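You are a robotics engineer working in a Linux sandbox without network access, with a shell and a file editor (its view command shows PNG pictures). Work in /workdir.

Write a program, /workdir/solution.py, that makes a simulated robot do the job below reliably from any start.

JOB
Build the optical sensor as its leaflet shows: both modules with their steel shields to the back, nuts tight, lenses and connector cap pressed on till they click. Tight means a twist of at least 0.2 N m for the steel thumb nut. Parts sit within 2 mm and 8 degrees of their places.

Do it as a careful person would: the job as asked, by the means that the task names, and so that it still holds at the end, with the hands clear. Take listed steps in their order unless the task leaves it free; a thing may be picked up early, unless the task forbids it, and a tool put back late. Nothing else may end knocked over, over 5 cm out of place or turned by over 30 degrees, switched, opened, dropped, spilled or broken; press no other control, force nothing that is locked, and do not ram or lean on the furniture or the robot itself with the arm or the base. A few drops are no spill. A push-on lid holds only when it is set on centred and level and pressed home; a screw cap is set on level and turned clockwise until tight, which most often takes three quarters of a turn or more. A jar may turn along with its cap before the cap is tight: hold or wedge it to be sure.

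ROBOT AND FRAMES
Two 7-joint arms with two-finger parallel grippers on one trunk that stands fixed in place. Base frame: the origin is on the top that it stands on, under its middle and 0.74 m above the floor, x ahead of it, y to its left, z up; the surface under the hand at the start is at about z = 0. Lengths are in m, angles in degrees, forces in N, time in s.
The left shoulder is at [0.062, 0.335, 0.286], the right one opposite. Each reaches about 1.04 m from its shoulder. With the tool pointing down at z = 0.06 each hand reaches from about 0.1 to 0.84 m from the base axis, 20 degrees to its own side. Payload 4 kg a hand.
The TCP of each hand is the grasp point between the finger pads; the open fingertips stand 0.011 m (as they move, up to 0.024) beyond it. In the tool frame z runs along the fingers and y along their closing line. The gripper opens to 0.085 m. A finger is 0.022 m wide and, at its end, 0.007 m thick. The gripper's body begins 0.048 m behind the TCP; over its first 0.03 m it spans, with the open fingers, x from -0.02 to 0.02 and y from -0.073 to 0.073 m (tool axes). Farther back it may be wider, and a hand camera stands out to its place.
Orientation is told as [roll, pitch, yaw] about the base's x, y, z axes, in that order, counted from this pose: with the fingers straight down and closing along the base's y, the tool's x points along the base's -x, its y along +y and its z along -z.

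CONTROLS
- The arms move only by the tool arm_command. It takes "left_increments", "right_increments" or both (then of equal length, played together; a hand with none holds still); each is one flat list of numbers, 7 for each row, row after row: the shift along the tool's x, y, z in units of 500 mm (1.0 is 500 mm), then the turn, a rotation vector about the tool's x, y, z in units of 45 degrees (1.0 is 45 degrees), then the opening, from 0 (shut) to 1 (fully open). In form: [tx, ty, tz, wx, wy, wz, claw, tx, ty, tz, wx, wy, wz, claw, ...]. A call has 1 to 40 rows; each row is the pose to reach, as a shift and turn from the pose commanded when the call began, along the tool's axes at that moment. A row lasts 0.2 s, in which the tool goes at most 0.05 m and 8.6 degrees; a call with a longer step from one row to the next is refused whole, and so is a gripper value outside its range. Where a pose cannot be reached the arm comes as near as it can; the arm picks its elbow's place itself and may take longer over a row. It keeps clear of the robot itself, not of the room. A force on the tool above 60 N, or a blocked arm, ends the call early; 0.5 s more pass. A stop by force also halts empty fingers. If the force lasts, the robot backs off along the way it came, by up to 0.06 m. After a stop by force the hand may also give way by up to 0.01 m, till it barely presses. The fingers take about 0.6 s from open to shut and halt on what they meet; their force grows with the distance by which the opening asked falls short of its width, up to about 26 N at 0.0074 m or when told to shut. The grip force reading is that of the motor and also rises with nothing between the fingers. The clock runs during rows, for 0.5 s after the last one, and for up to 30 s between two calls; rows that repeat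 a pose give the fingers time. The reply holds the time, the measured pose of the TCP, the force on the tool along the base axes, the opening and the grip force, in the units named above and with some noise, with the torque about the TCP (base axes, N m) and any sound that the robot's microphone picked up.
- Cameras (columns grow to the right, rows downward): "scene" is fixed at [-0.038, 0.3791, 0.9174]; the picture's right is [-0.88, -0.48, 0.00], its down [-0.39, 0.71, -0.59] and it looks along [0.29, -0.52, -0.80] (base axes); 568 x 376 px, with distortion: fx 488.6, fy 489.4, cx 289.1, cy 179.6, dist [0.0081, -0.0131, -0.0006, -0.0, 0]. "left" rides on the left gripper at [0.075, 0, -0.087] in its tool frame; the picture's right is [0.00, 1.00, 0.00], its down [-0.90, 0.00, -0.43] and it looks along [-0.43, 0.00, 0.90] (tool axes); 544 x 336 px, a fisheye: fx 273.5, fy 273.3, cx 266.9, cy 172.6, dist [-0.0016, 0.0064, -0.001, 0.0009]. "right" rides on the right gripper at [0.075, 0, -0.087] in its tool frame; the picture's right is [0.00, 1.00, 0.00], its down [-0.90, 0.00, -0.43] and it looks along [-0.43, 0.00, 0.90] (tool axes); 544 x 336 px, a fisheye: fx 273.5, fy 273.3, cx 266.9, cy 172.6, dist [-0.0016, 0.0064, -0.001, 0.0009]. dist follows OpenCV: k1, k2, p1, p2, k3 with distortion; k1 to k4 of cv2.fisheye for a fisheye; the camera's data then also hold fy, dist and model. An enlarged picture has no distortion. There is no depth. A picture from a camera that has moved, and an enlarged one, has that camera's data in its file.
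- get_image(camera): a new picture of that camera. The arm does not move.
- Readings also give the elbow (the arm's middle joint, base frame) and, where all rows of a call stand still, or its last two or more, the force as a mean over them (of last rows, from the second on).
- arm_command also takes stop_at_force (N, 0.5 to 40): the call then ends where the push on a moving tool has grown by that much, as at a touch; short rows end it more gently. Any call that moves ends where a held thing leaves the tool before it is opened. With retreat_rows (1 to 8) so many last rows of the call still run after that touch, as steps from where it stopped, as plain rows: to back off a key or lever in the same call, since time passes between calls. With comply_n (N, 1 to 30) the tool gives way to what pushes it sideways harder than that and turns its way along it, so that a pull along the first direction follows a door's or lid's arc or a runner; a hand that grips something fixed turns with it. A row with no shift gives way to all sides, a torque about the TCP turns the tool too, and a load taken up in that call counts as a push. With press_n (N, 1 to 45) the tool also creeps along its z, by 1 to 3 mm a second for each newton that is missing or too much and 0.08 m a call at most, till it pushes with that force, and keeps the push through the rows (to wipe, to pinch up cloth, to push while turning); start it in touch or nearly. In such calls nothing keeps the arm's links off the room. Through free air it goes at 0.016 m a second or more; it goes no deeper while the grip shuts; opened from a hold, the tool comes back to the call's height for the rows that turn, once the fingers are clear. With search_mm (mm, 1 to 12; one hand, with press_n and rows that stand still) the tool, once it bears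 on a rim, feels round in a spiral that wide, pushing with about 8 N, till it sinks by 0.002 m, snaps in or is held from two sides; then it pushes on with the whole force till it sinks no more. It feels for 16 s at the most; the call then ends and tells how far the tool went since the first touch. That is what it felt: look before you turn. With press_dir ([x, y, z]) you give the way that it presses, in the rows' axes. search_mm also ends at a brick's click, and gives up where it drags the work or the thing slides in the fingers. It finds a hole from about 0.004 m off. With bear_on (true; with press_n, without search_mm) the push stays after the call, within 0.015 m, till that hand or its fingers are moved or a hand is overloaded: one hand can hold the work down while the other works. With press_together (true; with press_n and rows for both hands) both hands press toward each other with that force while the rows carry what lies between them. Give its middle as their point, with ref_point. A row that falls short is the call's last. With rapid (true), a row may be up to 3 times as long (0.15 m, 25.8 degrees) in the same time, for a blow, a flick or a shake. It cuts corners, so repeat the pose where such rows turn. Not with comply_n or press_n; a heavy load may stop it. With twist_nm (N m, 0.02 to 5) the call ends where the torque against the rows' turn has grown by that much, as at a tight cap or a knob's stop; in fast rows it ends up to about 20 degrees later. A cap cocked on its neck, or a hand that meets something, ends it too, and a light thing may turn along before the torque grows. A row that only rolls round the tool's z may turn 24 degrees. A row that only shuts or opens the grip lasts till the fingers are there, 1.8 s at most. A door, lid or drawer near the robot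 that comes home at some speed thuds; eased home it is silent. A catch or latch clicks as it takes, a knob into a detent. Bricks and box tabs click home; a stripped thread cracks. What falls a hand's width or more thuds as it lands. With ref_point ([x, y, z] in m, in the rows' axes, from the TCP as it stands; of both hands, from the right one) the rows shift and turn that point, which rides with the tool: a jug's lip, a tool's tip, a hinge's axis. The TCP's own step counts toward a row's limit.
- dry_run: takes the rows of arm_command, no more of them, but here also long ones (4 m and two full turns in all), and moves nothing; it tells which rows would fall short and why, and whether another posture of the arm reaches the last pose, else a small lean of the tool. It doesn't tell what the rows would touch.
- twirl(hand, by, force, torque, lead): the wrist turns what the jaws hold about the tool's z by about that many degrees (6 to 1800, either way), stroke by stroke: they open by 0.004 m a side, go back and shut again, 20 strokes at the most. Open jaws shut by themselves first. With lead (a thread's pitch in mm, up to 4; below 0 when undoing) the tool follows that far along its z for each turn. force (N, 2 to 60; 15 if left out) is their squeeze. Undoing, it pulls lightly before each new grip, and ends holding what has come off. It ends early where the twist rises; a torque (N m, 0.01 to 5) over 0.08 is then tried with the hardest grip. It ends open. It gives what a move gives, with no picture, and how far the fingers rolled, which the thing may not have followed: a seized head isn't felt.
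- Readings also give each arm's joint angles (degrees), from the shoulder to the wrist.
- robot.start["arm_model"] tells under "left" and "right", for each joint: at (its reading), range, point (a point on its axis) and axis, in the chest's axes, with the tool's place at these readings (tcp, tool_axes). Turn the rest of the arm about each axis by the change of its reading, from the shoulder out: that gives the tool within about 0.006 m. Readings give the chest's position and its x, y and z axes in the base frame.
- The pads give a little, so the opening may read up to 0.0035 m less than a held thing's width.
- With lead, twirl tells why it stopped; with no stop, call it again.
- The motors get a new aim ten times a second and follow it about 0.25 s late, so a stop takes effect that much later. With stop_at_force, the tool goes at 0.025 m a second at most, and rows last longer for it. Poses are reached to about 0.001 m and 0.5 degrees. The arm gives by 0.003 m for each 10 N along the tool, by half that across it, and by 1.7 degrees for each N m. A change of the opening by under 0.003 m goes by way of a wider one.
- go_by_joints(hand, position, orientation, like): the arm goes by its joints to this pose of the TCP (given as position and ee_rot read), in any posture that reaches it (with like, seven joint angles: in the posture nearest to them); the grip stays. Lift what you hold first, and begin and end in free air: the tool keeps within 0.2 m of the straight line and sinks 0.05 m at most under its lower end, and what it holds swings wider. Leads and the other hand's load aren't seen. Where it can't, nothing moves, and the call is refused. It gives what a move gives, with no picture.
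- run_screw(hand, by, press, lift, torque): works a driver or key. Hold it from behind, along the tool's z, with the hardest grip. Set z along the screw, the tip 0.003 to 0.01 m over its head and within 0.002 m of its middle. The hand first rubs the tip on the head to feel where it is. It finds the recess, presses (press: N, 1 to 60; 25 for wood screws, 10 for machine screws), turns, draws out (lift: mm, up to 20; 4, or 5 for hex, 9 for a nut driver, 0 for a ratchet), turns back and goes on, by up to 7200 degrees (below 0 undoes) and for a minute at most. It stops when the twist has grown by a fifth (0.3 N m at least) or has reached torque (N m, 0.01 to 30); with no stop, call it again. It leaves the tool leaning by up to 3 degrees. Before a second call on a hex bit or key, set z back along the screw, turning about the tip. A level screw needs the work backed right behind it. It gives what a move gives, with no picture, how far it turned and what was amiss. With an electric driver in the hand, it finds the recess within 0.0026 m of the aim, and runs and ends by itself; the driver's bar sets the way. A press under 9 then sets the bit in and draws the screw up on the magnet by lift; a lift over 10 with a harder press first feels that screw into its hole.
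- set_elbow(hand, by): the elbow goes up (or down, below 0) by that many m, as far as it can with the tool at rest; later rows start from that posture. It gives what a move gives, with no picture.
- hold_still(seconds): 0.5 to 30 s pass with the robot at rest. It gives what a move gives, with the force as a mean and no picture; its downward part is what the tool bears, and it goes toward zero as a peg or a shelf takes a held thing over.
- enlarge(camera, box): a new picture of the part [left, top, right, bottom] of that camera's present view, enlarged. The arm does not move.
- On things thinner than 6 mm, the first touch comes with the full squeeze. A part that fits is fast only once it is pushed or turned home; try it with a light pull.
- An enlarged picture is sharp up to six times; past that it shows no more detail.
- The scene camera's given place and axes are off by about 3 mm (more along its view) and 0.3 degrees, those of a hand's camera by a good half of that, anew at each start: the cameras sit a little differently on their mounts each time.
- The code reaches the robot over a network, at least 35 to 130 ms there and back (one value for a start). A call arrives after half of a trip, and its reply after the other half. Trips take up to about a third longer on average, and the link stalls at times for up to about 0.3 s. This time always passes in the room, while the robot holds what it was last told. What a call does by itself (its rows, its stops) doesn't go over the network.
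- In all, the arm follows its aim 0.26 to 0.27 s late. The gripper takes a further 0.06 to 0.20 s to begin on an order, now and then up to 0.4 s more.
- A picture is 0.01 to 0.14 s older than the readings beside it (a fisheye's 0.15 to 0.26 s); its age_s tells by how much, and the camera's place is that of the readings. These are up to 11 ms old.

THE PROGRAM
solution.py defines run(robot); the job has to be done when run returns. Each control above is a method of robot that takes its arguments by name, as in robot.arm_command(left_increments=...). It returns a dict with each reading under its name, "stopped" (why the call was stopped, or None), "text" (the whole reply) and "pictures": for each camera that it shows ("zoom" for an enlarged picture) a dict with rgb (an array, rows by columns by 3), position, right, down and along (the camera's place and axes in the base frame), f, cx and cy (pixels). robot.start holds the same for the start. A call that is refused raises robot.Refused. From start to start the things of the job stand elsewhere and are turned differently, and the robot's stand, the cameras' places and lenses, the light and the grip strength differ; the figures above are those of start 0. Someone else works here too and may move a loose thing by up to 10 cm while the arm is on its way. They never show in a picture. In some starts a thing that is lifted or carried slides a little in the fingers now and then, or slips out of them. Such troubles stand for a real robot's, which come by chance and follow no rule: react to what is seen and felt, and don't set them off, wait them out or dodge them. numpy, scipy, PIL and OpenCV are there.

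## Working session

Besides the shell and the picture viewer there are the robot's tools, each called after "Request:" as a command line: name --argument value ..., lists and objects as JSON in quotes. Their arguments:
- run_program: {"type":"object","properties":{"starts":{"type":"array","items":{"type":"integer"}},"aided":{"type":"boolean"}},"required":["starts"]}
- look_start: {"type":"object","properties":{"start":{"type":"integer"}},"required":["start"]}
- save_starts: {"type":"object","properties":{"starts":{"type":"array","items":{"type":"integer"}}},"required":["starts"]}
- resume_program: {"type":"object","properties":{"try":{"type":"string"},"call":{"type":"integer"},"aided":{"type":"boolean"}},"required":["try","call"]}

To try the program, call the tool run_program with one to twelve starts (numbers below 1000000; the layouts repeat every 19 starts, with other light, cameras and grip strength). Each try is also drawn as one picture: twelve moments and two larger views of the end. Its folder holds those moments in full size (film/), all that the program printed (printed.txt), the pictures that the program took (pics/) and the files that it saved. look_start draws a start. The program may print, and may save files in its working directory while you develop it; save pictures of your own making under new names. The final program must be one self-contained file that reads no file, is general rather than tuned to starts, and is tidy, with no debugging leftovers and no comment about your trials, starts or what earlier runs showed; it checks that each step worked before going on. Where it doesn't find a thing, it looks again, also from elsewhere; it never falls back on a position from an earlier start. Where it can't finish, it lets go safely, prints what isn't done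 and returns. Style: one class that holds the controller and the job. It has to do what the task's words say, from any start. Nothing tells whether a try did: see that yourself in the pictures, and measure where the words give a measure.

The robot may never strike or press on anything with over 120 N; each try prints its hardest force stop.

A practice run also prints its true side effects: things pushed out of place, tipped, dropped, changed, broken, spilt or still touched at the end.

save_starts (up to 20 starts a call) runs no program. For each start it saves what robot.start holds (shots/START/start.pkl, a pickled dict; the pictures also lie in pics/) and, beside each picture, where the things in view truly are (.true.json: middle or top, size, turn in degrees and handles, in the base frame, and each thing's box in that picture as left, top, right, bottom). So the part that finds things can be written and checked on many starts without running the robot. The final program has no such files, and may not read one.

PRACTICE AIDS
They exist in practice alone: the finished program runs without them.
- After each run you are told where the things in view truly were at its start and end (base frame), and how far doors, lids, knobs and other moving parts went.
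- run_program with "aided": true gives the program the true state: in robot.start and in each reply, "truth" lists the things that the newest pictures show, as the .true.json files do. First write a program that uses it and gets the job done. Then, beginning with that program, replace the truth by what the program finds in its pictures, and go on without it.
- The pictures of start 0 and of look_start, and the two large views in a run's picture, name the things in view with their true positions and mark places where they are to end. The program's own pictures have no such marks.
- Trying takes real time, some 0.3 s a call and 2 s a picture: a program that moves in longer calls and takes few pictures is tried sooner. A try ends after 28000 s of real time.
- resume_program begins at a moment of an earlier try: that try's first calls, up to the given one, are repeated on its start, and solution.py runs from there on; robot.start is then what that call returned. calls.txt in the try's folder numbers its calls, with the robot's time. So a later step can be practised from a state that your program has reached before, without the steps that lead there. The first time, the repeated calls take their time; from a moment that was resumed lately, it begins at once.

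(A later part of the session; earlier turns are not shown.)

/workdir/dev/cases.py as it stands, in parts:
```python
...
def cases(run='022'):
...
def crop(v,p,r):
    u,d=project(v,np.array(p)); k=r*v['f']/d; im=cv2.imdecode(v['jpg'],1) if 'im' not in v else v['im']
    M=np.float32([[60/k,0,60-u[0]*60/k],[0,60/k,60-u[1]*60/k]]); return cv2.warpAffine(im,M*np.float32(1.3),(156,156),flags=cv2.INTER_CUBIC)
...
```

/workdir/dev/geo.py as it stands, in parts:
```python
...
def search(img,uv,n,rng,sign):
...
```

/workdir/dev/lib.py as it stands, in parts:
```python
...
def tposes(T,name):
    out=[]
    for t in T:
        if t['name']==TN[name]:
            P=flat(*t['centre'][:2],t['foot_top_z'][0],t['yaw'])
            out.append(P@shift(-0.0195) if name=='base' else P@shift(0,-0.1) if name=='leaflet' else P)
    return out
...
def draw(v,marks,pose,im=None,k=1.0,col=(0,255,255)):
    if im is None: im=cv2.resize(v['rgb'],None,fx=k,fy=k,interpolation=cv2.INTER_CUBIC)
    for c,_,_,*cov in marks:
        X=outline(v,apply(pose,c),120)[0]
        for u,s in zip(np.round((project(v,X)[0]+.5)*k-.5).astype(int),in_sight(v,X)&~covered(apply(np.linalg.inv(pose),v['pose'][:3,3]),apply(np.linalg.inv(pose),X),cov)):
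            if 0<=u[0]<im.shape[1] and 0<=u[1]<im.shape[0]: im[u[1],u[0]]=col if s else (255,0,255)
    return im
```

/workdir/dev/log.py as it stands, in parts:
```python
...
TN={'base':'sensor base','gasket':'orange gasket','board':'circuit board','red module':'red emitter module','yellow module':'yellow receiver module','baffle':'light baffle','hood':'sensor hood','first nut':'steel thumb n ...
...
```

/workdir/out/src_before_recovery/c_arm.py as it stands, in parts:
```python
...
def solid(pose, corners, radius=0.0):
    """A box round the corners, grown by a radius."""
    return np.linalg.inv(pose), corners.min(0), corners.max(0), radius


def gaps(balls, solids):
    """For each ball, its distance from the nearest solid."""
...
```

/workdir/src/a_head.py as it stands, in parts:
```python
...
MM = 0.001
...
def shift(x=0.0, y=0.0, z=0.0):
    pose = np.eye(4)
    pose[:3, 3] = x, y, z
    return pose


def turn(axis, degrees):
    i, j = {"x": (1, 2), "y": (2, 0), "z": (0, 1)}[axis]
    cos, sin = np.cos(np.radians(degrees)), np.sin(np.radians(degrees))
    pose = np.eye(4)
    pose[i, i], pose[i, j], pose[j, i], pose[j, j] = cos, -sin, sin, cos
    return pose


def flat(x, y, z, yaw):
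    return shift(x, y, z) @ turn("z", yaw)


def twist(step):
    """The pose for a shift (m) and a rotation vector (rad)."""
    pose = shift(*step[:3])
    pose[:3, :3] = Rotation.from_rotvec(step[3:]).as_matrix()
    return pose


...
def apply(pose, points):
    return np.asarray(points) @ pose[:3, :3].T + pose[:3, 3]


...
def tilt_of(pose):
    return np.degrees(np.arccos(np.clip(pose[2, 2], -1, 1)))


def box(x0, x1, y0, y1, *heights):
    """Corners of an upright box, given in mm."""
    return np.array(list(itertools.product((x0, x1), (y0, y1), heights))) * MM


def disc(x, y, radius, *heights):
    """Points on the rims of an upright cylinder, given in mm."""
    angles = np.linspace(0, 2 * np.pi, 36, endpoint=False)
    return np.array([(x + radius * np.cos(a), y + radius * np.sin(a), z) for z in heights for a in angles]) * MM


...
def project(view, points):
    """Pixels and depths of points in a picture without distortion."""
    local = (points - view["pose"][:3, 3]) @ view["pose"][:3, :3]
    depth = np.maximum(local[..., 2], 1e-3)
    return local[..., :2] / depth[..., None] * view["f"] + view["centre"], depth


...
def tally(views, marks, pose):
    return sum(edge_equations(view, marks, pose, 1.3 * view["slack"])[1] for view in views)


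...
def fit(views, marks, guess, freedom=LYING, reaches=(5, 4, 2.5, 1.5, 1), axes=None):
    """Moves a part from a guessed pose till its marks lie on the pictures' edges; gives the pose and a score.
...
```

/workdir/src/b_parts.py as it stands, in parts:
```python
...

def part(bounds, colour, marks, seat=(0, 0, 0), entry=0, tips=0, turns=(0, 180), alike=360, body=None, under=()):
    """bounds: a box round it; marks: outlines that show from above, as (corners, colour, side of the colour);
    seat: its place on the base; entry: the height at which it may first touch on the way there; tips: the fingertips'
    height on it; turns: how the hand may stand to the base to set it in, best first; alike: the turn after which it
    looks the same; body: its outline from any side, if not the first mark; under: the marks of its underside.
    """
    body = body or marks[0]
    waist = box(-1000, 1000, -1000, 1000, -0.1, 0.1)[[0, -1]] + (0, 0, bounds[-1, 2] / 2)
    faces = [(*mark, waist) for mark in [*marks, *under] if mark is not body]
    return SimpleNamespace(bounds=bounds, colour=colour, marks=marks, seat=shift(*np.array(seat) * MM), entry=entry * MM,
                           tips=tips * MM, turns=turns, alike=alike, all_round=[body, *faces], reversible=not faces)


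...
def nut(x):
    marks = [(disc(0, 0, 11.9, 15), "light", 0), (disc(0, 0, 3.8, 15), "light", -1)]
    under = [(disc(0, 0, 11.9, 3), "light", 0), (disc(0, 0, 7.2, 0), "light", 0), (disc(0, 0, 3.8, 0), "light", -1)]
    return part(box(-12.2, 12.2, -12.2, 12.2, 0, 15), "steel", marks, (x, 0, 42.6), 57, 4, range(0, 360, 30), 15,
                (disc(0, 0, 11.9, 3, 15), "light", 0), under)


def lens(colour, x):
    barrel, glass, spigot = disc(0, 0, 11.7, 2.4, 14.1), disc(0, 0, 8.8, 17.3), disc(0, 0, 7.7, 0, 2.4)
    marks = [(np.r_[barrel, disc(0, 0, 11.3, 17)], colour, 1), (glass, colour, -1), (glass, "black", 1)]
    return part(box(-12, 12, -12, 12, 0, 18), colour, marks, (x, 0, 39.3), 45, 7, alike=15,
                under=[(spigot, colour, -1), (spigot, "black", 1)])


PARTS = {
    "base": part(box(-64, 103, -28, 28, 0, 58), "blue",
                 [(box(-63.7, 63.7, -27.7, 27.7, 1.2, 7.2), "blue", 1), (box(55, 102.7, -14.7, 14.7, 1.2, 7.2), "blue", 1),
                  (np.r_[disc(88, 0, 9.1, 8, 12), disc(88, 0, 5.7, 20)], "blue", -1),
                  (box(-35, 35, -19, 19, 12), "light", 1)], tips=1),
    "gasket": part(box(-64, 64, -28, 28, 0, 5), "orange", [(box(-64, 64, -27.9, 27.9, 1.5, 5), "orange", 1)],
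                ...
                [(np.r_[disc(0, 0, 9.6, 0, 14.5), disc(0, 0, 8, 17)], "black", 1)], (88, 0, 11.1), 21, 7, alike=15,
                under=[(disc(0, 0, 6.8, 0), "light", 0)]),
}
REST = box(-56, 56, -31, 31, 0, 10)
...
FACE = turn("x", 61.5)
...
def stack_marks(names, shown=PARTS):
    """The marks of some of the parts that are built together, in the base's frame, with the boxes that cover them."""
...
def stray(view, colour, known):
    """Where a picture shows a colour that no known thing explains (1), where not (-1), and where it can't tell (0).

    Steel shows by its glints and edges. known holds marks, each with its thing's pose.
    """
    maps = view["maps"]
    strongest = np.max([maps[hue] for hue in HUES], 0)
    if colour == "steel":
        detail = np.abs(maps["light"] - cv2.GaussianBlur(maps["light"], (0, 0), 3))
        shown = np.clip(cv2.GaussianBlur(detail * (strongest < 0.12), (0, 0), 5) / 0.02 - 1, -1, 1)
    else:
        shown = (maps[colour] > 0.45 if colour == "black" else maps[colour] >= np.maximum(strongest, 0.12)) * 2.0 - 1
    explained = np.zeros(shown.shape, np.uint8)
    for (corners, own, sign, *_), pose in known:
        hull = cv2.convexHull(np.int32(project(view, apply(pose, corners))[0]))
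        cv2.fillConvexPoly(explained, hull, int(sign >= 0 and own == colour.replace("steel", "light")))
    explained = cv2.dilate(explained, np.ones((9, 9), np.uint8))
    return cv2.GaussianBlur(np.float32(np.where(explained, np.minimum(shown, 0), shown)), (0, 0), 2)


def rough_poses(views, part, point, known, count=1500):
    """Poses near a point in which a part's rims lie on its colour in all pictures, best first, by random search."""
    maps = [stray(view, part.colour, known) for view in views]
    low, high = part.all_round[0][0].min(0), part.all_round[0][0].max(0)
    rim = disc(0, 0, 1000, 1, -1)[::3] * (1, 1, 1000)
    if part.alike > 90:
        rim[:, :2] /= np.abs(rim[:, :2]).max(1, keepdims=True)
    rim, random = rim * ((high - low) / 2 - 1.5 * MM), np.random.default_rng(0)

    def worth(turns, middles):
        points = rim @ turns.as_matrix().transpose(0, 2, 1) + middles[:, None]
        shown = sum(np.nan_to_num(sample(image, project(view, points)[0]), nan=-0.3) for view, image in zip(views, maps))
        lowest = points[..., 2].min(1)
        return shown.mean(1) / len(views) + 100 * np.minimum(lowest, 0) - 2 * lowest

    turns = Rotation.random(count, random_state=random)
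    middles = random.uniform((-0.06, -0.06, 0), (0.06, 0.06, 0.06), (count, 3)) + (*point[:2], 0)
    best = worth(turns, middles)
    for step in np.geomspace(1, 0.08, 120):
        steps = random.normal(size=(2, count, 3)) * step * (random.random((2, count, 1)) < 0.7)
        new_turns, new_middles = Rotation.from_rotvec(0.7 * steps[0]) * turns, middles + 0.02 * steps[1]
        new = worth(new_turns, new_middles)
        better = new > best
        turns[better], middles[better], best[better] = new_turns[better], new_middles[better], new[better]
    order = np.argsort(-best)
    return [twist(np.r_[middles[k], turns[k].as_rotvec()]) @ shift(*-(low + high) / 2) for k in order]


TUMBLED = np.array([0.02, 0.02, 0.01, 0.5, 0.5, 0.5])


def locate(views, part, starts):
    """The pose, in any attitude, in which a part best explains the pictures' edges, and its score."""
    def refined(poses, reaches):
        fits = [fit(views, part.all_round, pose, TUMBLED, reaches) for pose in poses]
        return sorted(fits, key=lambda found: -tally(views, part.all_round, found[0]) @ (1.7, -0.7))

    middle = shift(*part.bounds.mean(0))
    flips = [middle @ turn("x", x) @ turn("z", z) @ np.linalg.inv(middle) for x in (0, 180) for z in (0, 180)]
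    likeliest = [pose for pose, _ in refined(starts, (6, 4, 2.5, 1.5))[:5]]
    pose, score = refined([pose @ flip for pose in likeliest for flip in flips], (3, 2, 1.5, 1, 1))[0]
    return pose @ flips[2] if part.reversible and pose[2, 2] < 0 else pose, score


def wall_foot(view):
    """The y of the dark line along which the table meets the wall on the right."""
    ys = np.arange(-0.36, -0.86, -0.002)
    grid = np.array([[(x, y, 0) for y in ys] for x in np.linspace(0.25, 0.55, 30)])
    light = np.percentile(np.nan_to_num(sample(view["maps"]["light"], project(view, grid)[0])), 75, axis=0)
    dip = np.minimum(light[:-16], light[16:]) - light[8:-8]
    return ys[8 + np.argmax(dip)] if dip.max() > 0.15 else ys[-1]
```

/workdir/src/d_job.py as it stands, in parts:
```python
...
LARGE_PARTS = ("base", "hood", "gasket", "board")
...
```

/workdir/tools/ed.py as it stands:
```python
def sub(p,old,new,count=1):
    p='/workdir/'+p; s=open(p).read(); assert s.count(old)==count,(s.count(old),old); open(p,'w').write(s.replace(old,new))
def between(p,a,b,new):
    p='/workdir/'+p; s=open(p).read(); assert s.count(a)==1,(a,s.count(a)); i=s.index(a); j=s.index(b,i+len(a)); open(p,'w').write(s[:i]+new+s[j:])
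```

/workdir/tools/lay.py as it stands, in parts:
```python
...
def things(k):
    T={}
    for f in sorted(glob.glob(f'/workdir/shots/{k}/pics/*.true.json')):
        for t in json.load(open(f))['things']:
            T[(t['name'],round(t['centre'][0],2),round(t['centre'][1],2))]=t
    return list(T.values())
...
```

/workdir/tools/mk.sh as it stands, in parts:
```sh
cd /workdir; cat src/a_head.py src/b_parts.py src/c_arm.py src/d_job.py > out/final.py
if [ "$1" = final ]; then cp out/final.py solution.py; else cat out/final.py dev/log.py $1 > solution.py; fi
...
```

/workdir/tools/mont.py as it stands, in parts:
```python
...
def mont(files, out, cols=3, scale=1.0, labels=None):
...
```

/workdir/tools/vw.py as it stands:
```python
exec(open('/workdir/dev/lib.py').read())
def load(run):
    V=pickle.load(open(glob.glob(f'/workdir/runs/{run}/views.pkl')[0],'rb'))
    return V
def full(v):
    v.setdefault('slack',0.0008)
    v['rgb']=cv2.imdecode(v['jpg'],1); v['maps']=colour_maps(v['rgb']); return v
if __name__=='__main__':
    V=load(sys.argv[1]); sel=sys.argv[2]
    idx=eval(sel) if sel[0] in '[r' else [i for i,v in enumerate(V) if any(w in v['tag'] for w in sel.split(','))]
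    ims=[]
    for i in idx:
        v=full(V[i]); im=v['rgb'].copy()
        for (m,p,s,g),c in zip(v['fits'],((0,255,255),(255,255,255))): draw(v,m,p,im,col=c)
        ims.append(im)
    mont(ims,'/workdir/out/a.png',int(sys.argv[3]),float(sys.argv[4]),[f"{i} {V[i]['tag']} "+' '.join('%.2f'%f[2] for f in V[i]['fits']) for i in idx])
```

View /workdir/out/a.png

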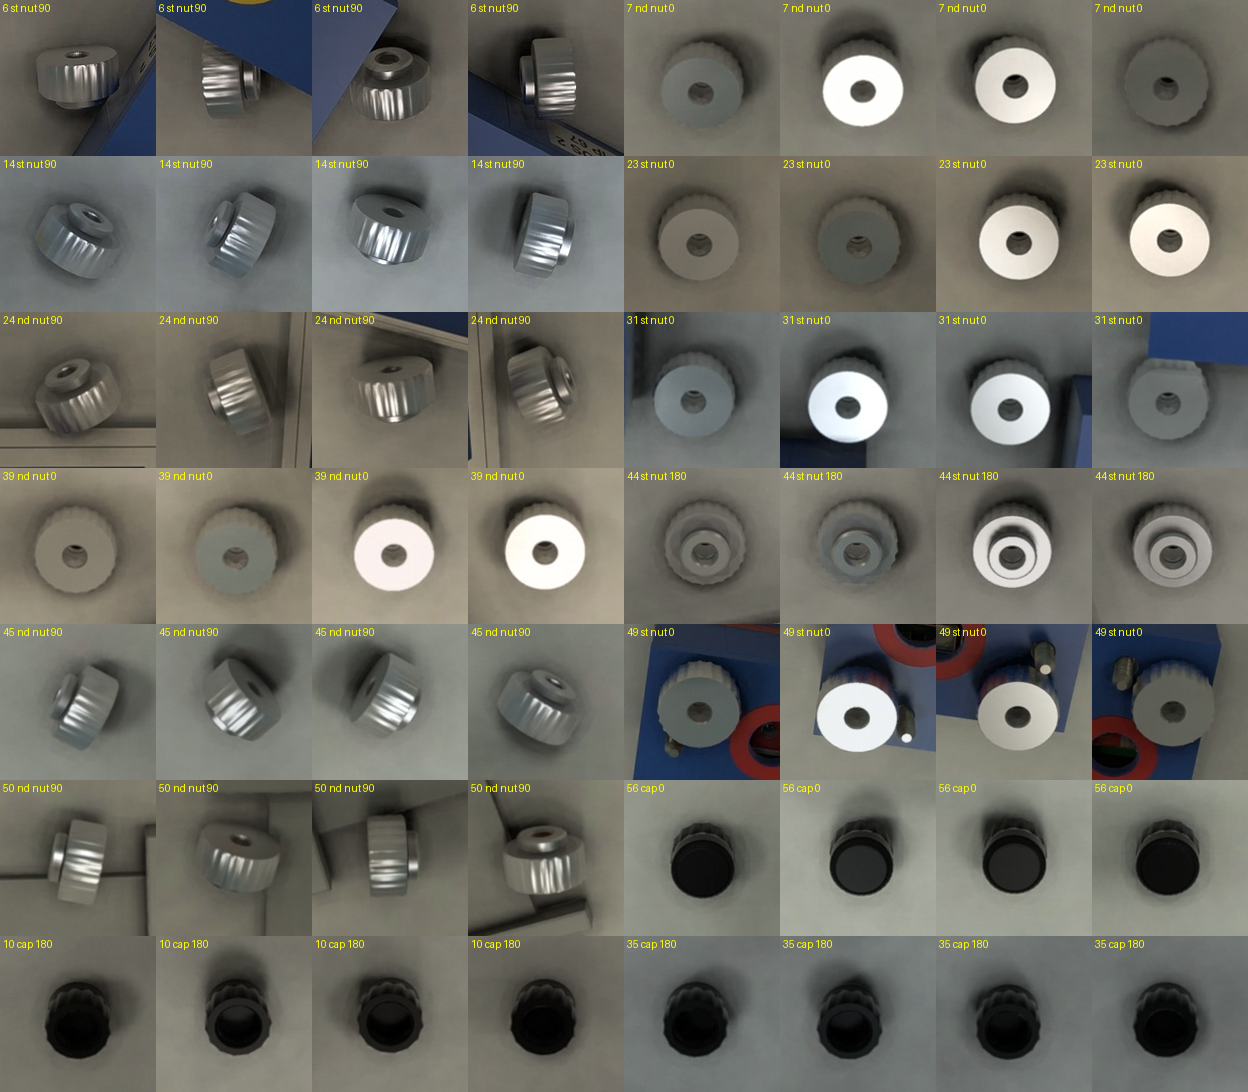

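```bash
cd /workdir; python3 - <<'E'
exec(open('tools/ed.py').read())
f='src/b_parts.py'
sub(f,'body=None, under=()):','body=None, more=()):')
sub(f,"under: the marks of its underside.","more: marks that tell which side is up.")
sub(f,'[*marks, *under]','[*marks, *more]')
sub(f,'''    under = [(disc(0, 0, 11.9, 3)''','''    more = [(disc(0, 0, 11.9, 3)''')
sub(f,'"light", 0), under)','"light", 0), more)')
sub(f,'under=[(spigot','more=[(spigot')
sub(f,'under=[(disc(0, 0, 6.8, 0), "light", 0)]','more=[(disc(0, 0, 6.8, 0), "light", -1), (disc(0, 0, 7.8, 17), "light", 1)]')
sub(f,'''        cv2.fillConvexPoly(explained, hull, int(sign >= 0 and own == colour.replace("steel", "light")))
    explained = cv2.dilate(explained, np.ones((9, 9), np.uint8))''','''        cv2.fillConvexPoly(explained, hull, int(colour == "steel" or sign >= 0 and own in (colour, "any")))
    explained = cv2.dilate(explained, np.ones((21, 21) if colour == "steel" else (9, 9), np.uint8))''')
sub(f,'''    order = np.argsort(-best)
    return [twist(np.r_[middles[k], turns[k].as_rotvec()]) @ shift(*-(low + high) / 2) for k in order]
''','''    order = np.argsort(-best)
    varied = order[np.sort(np.unique(np.round(middles[order] / 0.01), axis=0, return_index=True)[1])[:16]]
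    poses = [twist(np.r_[middles[k], turns[k].as_rotvec()]) for k in {*order[:20], *varied}]
    if part.alike < 90:
        attitudes = [shift()] + [turn("z", yaw) @ turn("x", 90) for yaw in range(0, 180, 45)]
        poses += [shift(*middles[k]) @ attitude for k in varied for attitude in attitudes]
    return [pose @ shift(*-(low + high) / 2) for pose in poses]
''')
sub(f,'in all pictures, best first, by random search."""','in all pictures, by random search."""')
between(f,'def locate(views, part, starts):','def wall_foot','''def locate(views, part, starts, twins):
    """The pose, in any attitude, in which a part best explains the pictures' edges, and its score.

    twins are the solids of other things that look much like it.
    """
    def refined(poses, reaches):
        fits = [fit(views, part.all_round, pose, TUMBLED, reaches) for pose in poses]
        fits = [found for found in fits if gaps(np.array([[*(found[0] @ middle)[:3, 3], MM]]), twins)[0] > 0]
        return sorted(fits, key=lambda found: -tally(views, part.all_round, found[0]) @ (1.7, -0.7))

    middle = shift(*part.bounds.mean(0))
    flips = [middle @ turn("x", x) @ turn("z", z) @ np.linalg.inv(middle) for x in (0, 180) for z in (0, 180)]
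    likeliest = [pose for pose, _ in refined(starts, (6, 4, 2.5, 1.5))[:6]]
    pose, score = [*refined([pose @ flip for pose in likeliest for flip in flips], (3, 2, 1.5, 1, 1)), (shift(), 0)][0]
    return pose @ flips[2] if part.reversible and pose[2, 2] < 0 else pose, score


''')
E
cat > dev/l1.py <<'E'
__name__='x'
exec(open('/workdir/dev/cases.py').read())
C=cases(); sel=eval(sys.argv[1]); ims=[];lab=[]; other=sys.argv[2] if len(sys.argv)>2 else None
for i in sel:
    c=C[i]; name=other or c['name']; part=PARTS[name]; V=[dict(full(v),least=0.6,slack=0.001) for v in c['V']]; t0=time.time()
    known=[(m,c['places']['base']) for m in stack_marks(c['built'])]; twins=[]
    TT=things(c['s']%19); L=tposes(TT,'leaflet')[0]; known.append(((box(-212,212,-40,306,0),'any',1),L@FACE))
    G=tposes(TT,'gasket')[0]; known.append(((REST,'light',1),shift(z=-G[2,3])@G))
    for t in {str(t['centre']):t for v in V for t in v['truth']}.values():
        n=[k for k in PARTS if TN[k]==t['name']]
        if n and (t['centre']!=c['t']['centre'] or other) and (n[0] not in c['built'] or 'nut' in n[0]):
            B=box(-13,13,-13,13,-10,10) if n[0] not in LARGE_PARTS else PARTS[n[0]].all_round[0][0]-PARTS[n[0]].bounds.mean(0)
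            known.append(((B,PARTS[n[0]].all_round[0][1],1),flat(*t['centre'],t['yaw'])))
            if PARTS[n[0]].colour==part.colour: twins.append(solid(flat(*t['centre'],t['yaw']),B))
    R=rough_poses(V,part,c['point'],known); t1=time.time()
    seat=c['places']['base']@part.seat
    starts=R+([seat@shift(x,y,z) for x in (-.008,0,.008) for y in (-.008,0,.008) for z in (0,0.005)] if np.linalg.norm(seat[:2,3]-c['point'][:2])<0.06 else [])
    P,s=locate(V,part,starts,twins); e=(apply(P,part.bounds.mean(0))-c['t']['centre'])*1000
    dt=abs(tilt_of(P)-c['t']['tilt']); dt=min(dt,abs(180-tilt_of(P)-c['t']['tilt'])) if part.reversible else dt
    bad=np.linalg.norm(e)>(3 if c['cal'] else 6) or dt>8
    if other: print(i,other,'s=%.2f'%s,'tilt %.0f'%tilt_of(P),np.round(e),flush=True); bad=s>0.6
    else: print(i,name,'' if c['cal'] else 'uncal',c['t']['tilt'],'-> %.0f s=%.2f'%(tilt_of(P),s),np.round(e,1),'%.0f+%.0fs'%(t1-t0,time.time()-t1),'BAD'*int(bad),flush=True)
    if bad or len(sel)<9:
        for v in (V*2)[:4]: v['im']=draw(v,part.all_round,P,v['rgb'].copy()); ims.append(crop(v,apply(P,part.bounds.mean(0)) if other else c['t']['centre'],np.abs(part.bounds).max()+0.012)); lab.append(f"{i} {name[-6:]}")
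    for v in c['V']: v.pop('maps'); v.pop('rgb')
if ims: mont(ims,'/workdir/out/'+os.environ.get('O','a')+'.png',8,1.0,lab)
E
export OMP_NUM_THREADS=1 OPENBLAS_NUM_THREADS=1
(O=b timeout 560 python3 dev/l1.py "[6,7,14,15,23,24,31,32,38,39,44,45,49,50]" > out/l1a.txt 2>&1 &) ; timeout 560 python3 dev/l1.py "[2,10,18,27,28,35,42,48,53,56,59,62,19,36,21,29]"; sleep 45; cat out/l1a.txt
```

```text
2 red module  180 -> 178 s=0.99 [-0.7  0.2 -0.2] 3+12s 
10 cap uncal 180 -> 178 s=0.96 [-0.1 -0.7  0.8] 3+24s 
18 cap uncal 180 -> 171 s=0.80 [ 0.4 -0.5 -6.6] 3+20s BAD
27 cap  180 -> 178 s=0.96 [-0.2 -1.  -0.7] 3+24s 
28 yellow module  0 -> 3 s=0.98 [-0.3 -0.6 -0.9] 4+17s 
35 cap uncal 180 -> 166 s=0.68 [0.2 0.4 3.9] 4+26s BAD
42 cap  180 -> 179 s=0.95 [ 0.8 -0.4 -0.6] 4+33s 
48 cap  90 -> 88 s=0.85 [-0.1 -0.8 -1.1] 5+29s 
53 cap  147 -> 145 s=0.91 [-0.3  1.   0.3] 4+27s 
56 cap  0 -> 2 s=0.96 [ 0.  -0.9 -0.3] 4+28s 
59 cap  90 -> 90 s=0.81 [ 0.7 -0.3 -0.5] 4+27s 
62 cap uncal 180 -> 177 s=0.83 [ 0.7 -0.2 -1. ] 4+26s 
19 red module  0 -> 1 s=0.97 [ 0.3 -0.6 -0. ] 4+13s 
36 baffle  0 -> 1 s=0.78 [ 1.1 -0.9 -1.2] 3+4s 
21 baffle  51 -> 48 s=0.93 [ 0.1 -1.5  1. ] 2+2s 
29 baffle  180 -> 1 s=1.00 [-0.5 -1.  -1.3] 2+2s 
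6 first nut  90 -> 90 s=0.83 [-0.8 -0.2  0. ] 4+46s 
7 second nut uncal 0 -> 1 s=0.94 [-0.  -0.8  1.5] 3+48s 
14 first nut  90 -> 89 s=0.90 [0.9 0.7 0.9] 5+56s 
15 second nut  90 -> 91 s=0.87 [0.9 0.7 0.4] 6+58s 
23 first nut  0 -> 1 s=0.97 [ 0.3 -1.2  0.2] 3+54s 
24 second nut  90 -> 92 s=0.89 [ 0.1 -1.   1.3] 3+49s 
31 first nut uncal 0 -> 87 s=0.66 [ 13.2 -69.4   6.8] 4+35s BAD
32 second nut  90 -> 90 s=0.88 [ 0.1 -0.6  0.6] 2+21s 
```

```bash
cd /workdir; export OMP_NUM_THREADS=1 OPENBLAS_NUM_THREADS=1; timeout 500 python3 dev/l1.py "[1,4,11,19,20,36,43,54,57]" "second nut"; tail -6 out/l1a.txt
```

```text
1 second nut s=0.31 tilt 92 [ -69. -133.   15.]
4 second nut s=0.82 tilt 92 [-4. -4. -1.]
11 second nut s=0.71 tilt 85 [ 64. -30.   9.]
19 second nut s=0.87 tilt 107 [14.  1. -6.]
20 second nut s=0.67 tilt 90 [75. 31.  8.]
36 second nut s=0.77 tilt 109 [ 18. -16. -10.]
43 second nut s=0.33 tilt 11 [ 44. -37.  19.]
54 second nut s=0.16 tilt 76 [124.  54.   8.]
57 second nut s=0.72 tilt 79 [ 82. -47.  -3.]
38 first nut uncal 0 -> 4 s=0.77 [0.2 0.7 1.4] 2+21s 
39 second nut  0 -> 0 s=0.94 [ 0.5 -0.8  0. ] 2+21s 
44 first nut  180 -> 179 s=0.97 [-0.4  0.8 -0.8] 2+22s 
45 second nut  90 -> 88 s=0.77 [ 1.  -0.7  1.6] 2+23s 
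49 first nut  0 -> 0 s=0.98 [-0.9  0.7  0.4] 2+30s 
50 second nut  90 -> 91 s=0.89 [ 0.7 -0.6  1. ] 3+27s 
```

View /workdir/out/a.png

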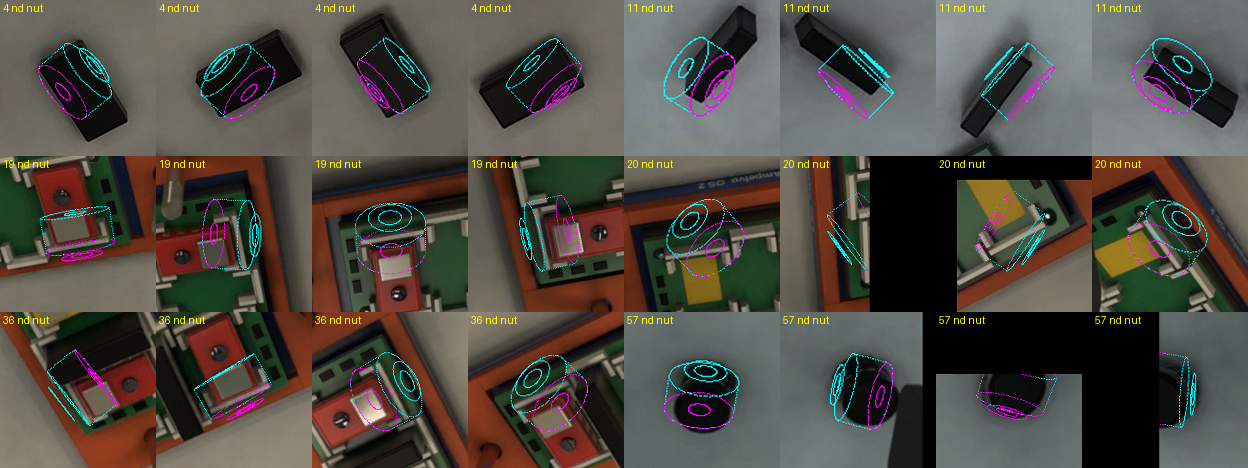

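```bash
cd /workdir; python3 - <<'E'
__name__='x'
exec(open('/workdir/dev/cases.py').read())
C=cases(); ims=[]
for i in (50,24):
    c=C[i]; G=tposes(things(c['s']%19),'gasket')[0]; G=shift(z=-G[2,3])@G
    for v in c['V'][:3]:
        im=cv2.imdecode(v['jpg'],1)
        for z in (0,0.01):
            xs,ys=np.meshgrid(np.arange(-75,75,0.4),np.arange(45,-45,-0.4)); P=apply(G,np.stack([xs*MM,ys*MM,xs*0+z],-1).reshape(-1,3)); u=np.float32(project(v,P)[0].reshape(*xs.shape,2))
            o=cv2.remap(im,u[...,0],u[...,1],cv2.INTER_LINEAR)
            for x in range(-70,71,10): cv2.line(o,(int((x+75)/.4),0),(int((x+75)/.4),6+6*(x==0)),(255,255,0))
            for y in range(-40,41,10): cv2.line(o,(0,int((45-y)/.4)),(6+6*(y==0),int((45-y)/.4)),(255,255,0))
            ims.append(o)
mont(ims,'/workdir/out/a.png',4,1.0)
print([t for t in things(8) if 'rest' in t['name'] or 'stand' in t['name'] or 'leaf' in t['name']], [t['name'] for t in things(8)])
E
```

```text
[{'name': 'sensor leaflet', 'centre': [0.626, -0.171, 0.133], 'size': [0.42, 0.193, 0.265], 'yaw': -91.0, 'tilt': 0, 'foot_top_z': [0.0, 0.265], 'box': [60, 22, 258, 202]}, {'name': 'gasket rest', 'centre': [0.401, 0.016, 0.005], 'size': [0.112, 0.062, 0.01], 'yaw': -73.0, 'tilt': 0, 'foot_top_z': [0.0, 0.01], 'box': [153, 207, 193, 244]}] ['sensor base', 'orange gasket', 'circuit board', 'light baffle', 'sensor hood', 'red emitter module', 'yellow receiver module', 'red lens barrel', 'steel thumb nut', 'yellow lens barrel', 'steel thumb nut', 'connector cap', 'sensor leaflet', 'gasket rest']
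```

View /workdir/out/a.png

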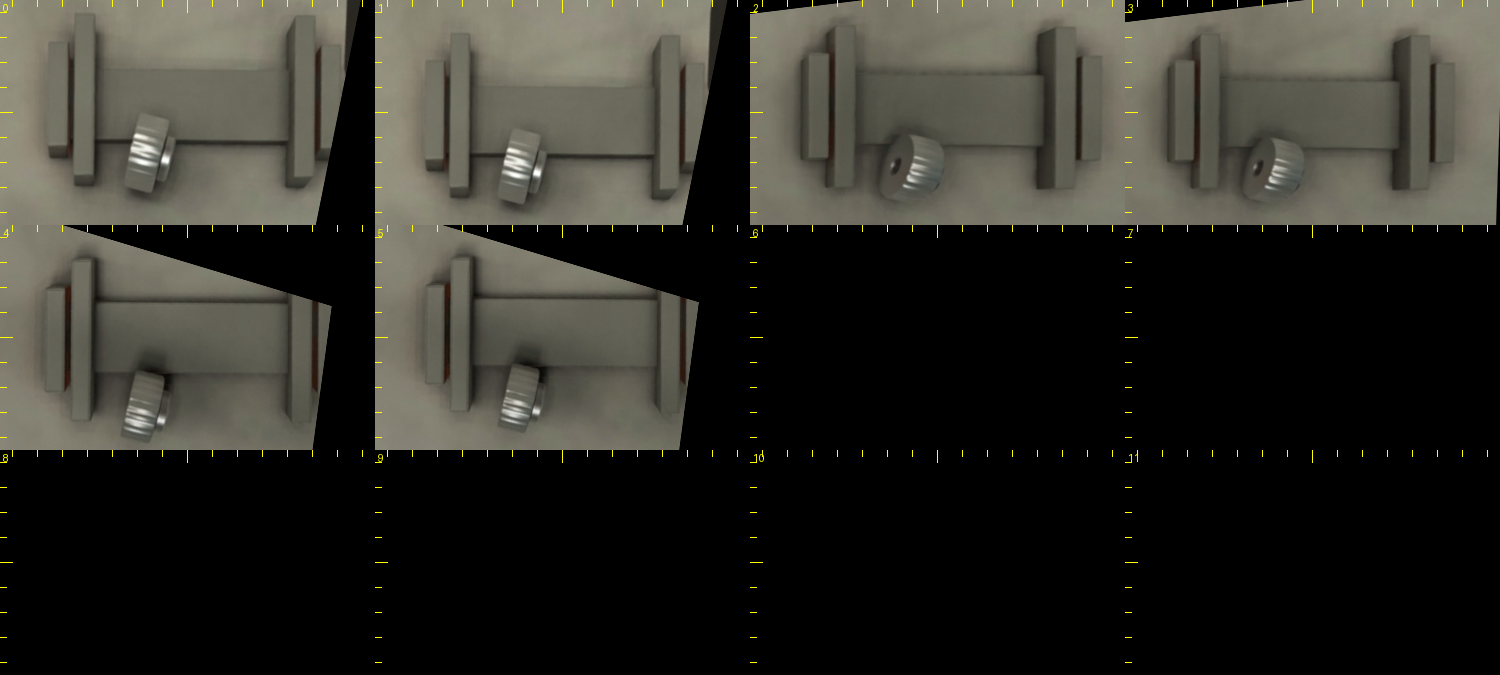

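```bash
cd /workdir; grep -B7 -A4 "met something" runs/021_start20/log.txt | cut -c1-200; grep -h -B3 -A8 "lowered first nut" runs/021_start19/log.txt | cut -c1-190 | head -30; grep -h "lowered .* nut" runs/021_*/log.txt | awk '{print $9}' | tr '\n' ' '
```

```text
  362 #227 PICK hood right tilt 0 w 0.056 from [ 321.4 -205.1   -0. ]
  364 #228    . arm r  [240.4 -20.5  94.3] F [-0.2, 0.1, -0.2] w72.8 g0  
  368 #229    . go_ r  [ 321.5 -205.4  101.8] F [0.0, 0.5, 0.0] w72.8 g0  
  370 #231 spot hood v64 s=0.95 moved [-2.8 -3.2 -0. ] T[ 0.1 -0.8 -0.   0.4] tilt 0
  371 #232    . arm r  [ 325.6 -202.8  101.7] F [-0.7, 0.3, -0.1] w72.8 g0  
  373 #233    . arm r {'stop_at_force': 5} [ 325.  -203.4   61.9] F [0.3, -0.7, 0.5] w72.5 g0  
  376 #234    . arm r {'stop_at_force': 4} [ 325.3 -203.2   45.6] F [0.2, 0.7, 1.0] w72.6 g0  stopped in row 10 (right hand): the force on the tool changed by as much as was asked; the commanded pose 
  376 #234 SETBACK RuntimeError('the fingers met something on the way to the hood')
  377 #235    . arm r  [ 325.3 -203.4   56.1] F [0.3, -0.7, 0.3] w72.6 g0  
  378 #236    . arm r  [ 325.2 -203.3   95.9] F [0.3, 0.6, 0.4] w72.6 g0  
  378 #236 PICK hood right tilt 0 w 0.056 from [ 325.3 -203.2   -0. ]
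  379 #237    . arm r  [ 325.  -203.4   95.4] F [-0.8, 0.5, 0.3] w72.6 g0  
  415 #274 grip first nut v77 s=0.96 [-1.1  1.1  0.1] [-0.1 -0.1 -0. ] T[ 0.3 -1.2  0.4  0. ] tilt 0
  418 #275    . arm l {'stop_at_force': 4} [ 424.3 -125.5   87.8] F [0.1, 0.0, -0.5] w23.5 g39  
  420 #276    . arm l {'stop_at_force': 4} [ 424.  -125.1   77.2] F [0.4, 0.7, -0.3] w23.5 g39  stopped in row 10 (left hand): the force on the tool changed by as much as was asked; the comm
  420 #276 lowered first nut: off [-0.2  0.1 -6.3  0.  -0.1 -0.1]
  480 #277    . twi l {'by': 900, 'torque': 0.3} [ 424.3 -126.    74.7] F [-0.7, 0.3, -0.7] w36.1 g0   850.0 
  551 #278    . twi l {'by': 900, 'torque': 0.3} [ 423.7 -125.1   72.7] F [-0.4, 0.0, 0.0] w36.9 g0   900.0 
  603 #279    . twi l {'by': 900, 'torque': 0.3} [ 423.7 -125.1   71.4] F [0.1, 0.5, -0.4] w35.9 g0  the twist at the wrist rose to the torque asked for 461.0 6.8, -0.5, 114.3, 0.8]
right_elbow: [0.1186, -0.3246, 0.6994]
chest position: [0.0002, 0.0001, 0.2857]
chest axes: [[1.0, 0.0, 0.0], [0.0, 1.0, 0.0], [0.0, 0.0, 1.0]]
fingers rolled: 461.0
strokes: 5
-6.3 -0. -6.6 0.7 0. -0.6 -6.5 0.3 -6.3 -6.9 -6.6 -6.9 -0.2 0.2 -6.4 0.2 -0.6 -0.7 -0.4 0.2 -0.3 0.2 0.1 -0.3 -0.4 0.1 -0.4 0.5 -0.1 -0.1 0.2 -6.8 
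```

```bash
cd /workdir; sed -n '/#236 PICK/,+6p' runs/021_start20/log.txt | grep spot; python3 - <<'E'
__name__='x'
exec(open('/workdir/dev/cases.py').read())
C=cases(); ims=[]
for i in (48,24):
    c=C[i]; L=tposes(things(c['s']%19),'leaflet')[0]; q=apply(np.linalg.inv(L),np.array(c['t']['centre'])); print(q*1000)
    for v in c['V'][:4]:
        im=cv2.imdecode(v['jpg'],1)
        for y in (-20,0,20):
            u=project(v,apply(L,np.array([[x,y*MM,0] for x in np.arange(-.21,.211,.004)])))[0]
            for p in u: cv2.circle(im,tuple(int(a) for a in p),1,(255,255,0) if y else (255,0,255),-1)
        ims.append(cv2.resize(im,(380,int(380*im.shape[0]/im.shape[1]))))
mont(ims,'/workdir/out/a.png',4,1.0)
E
```

```text
  381 #240 spot hood v65 s=0.85 moved [ 0.1 -0.7  0.3] T[ 0.1 -0.1 -0.  -0.5] tilt 0
[-126.13   -8.22   10.  ]
[ 31. -13.  12.]
```

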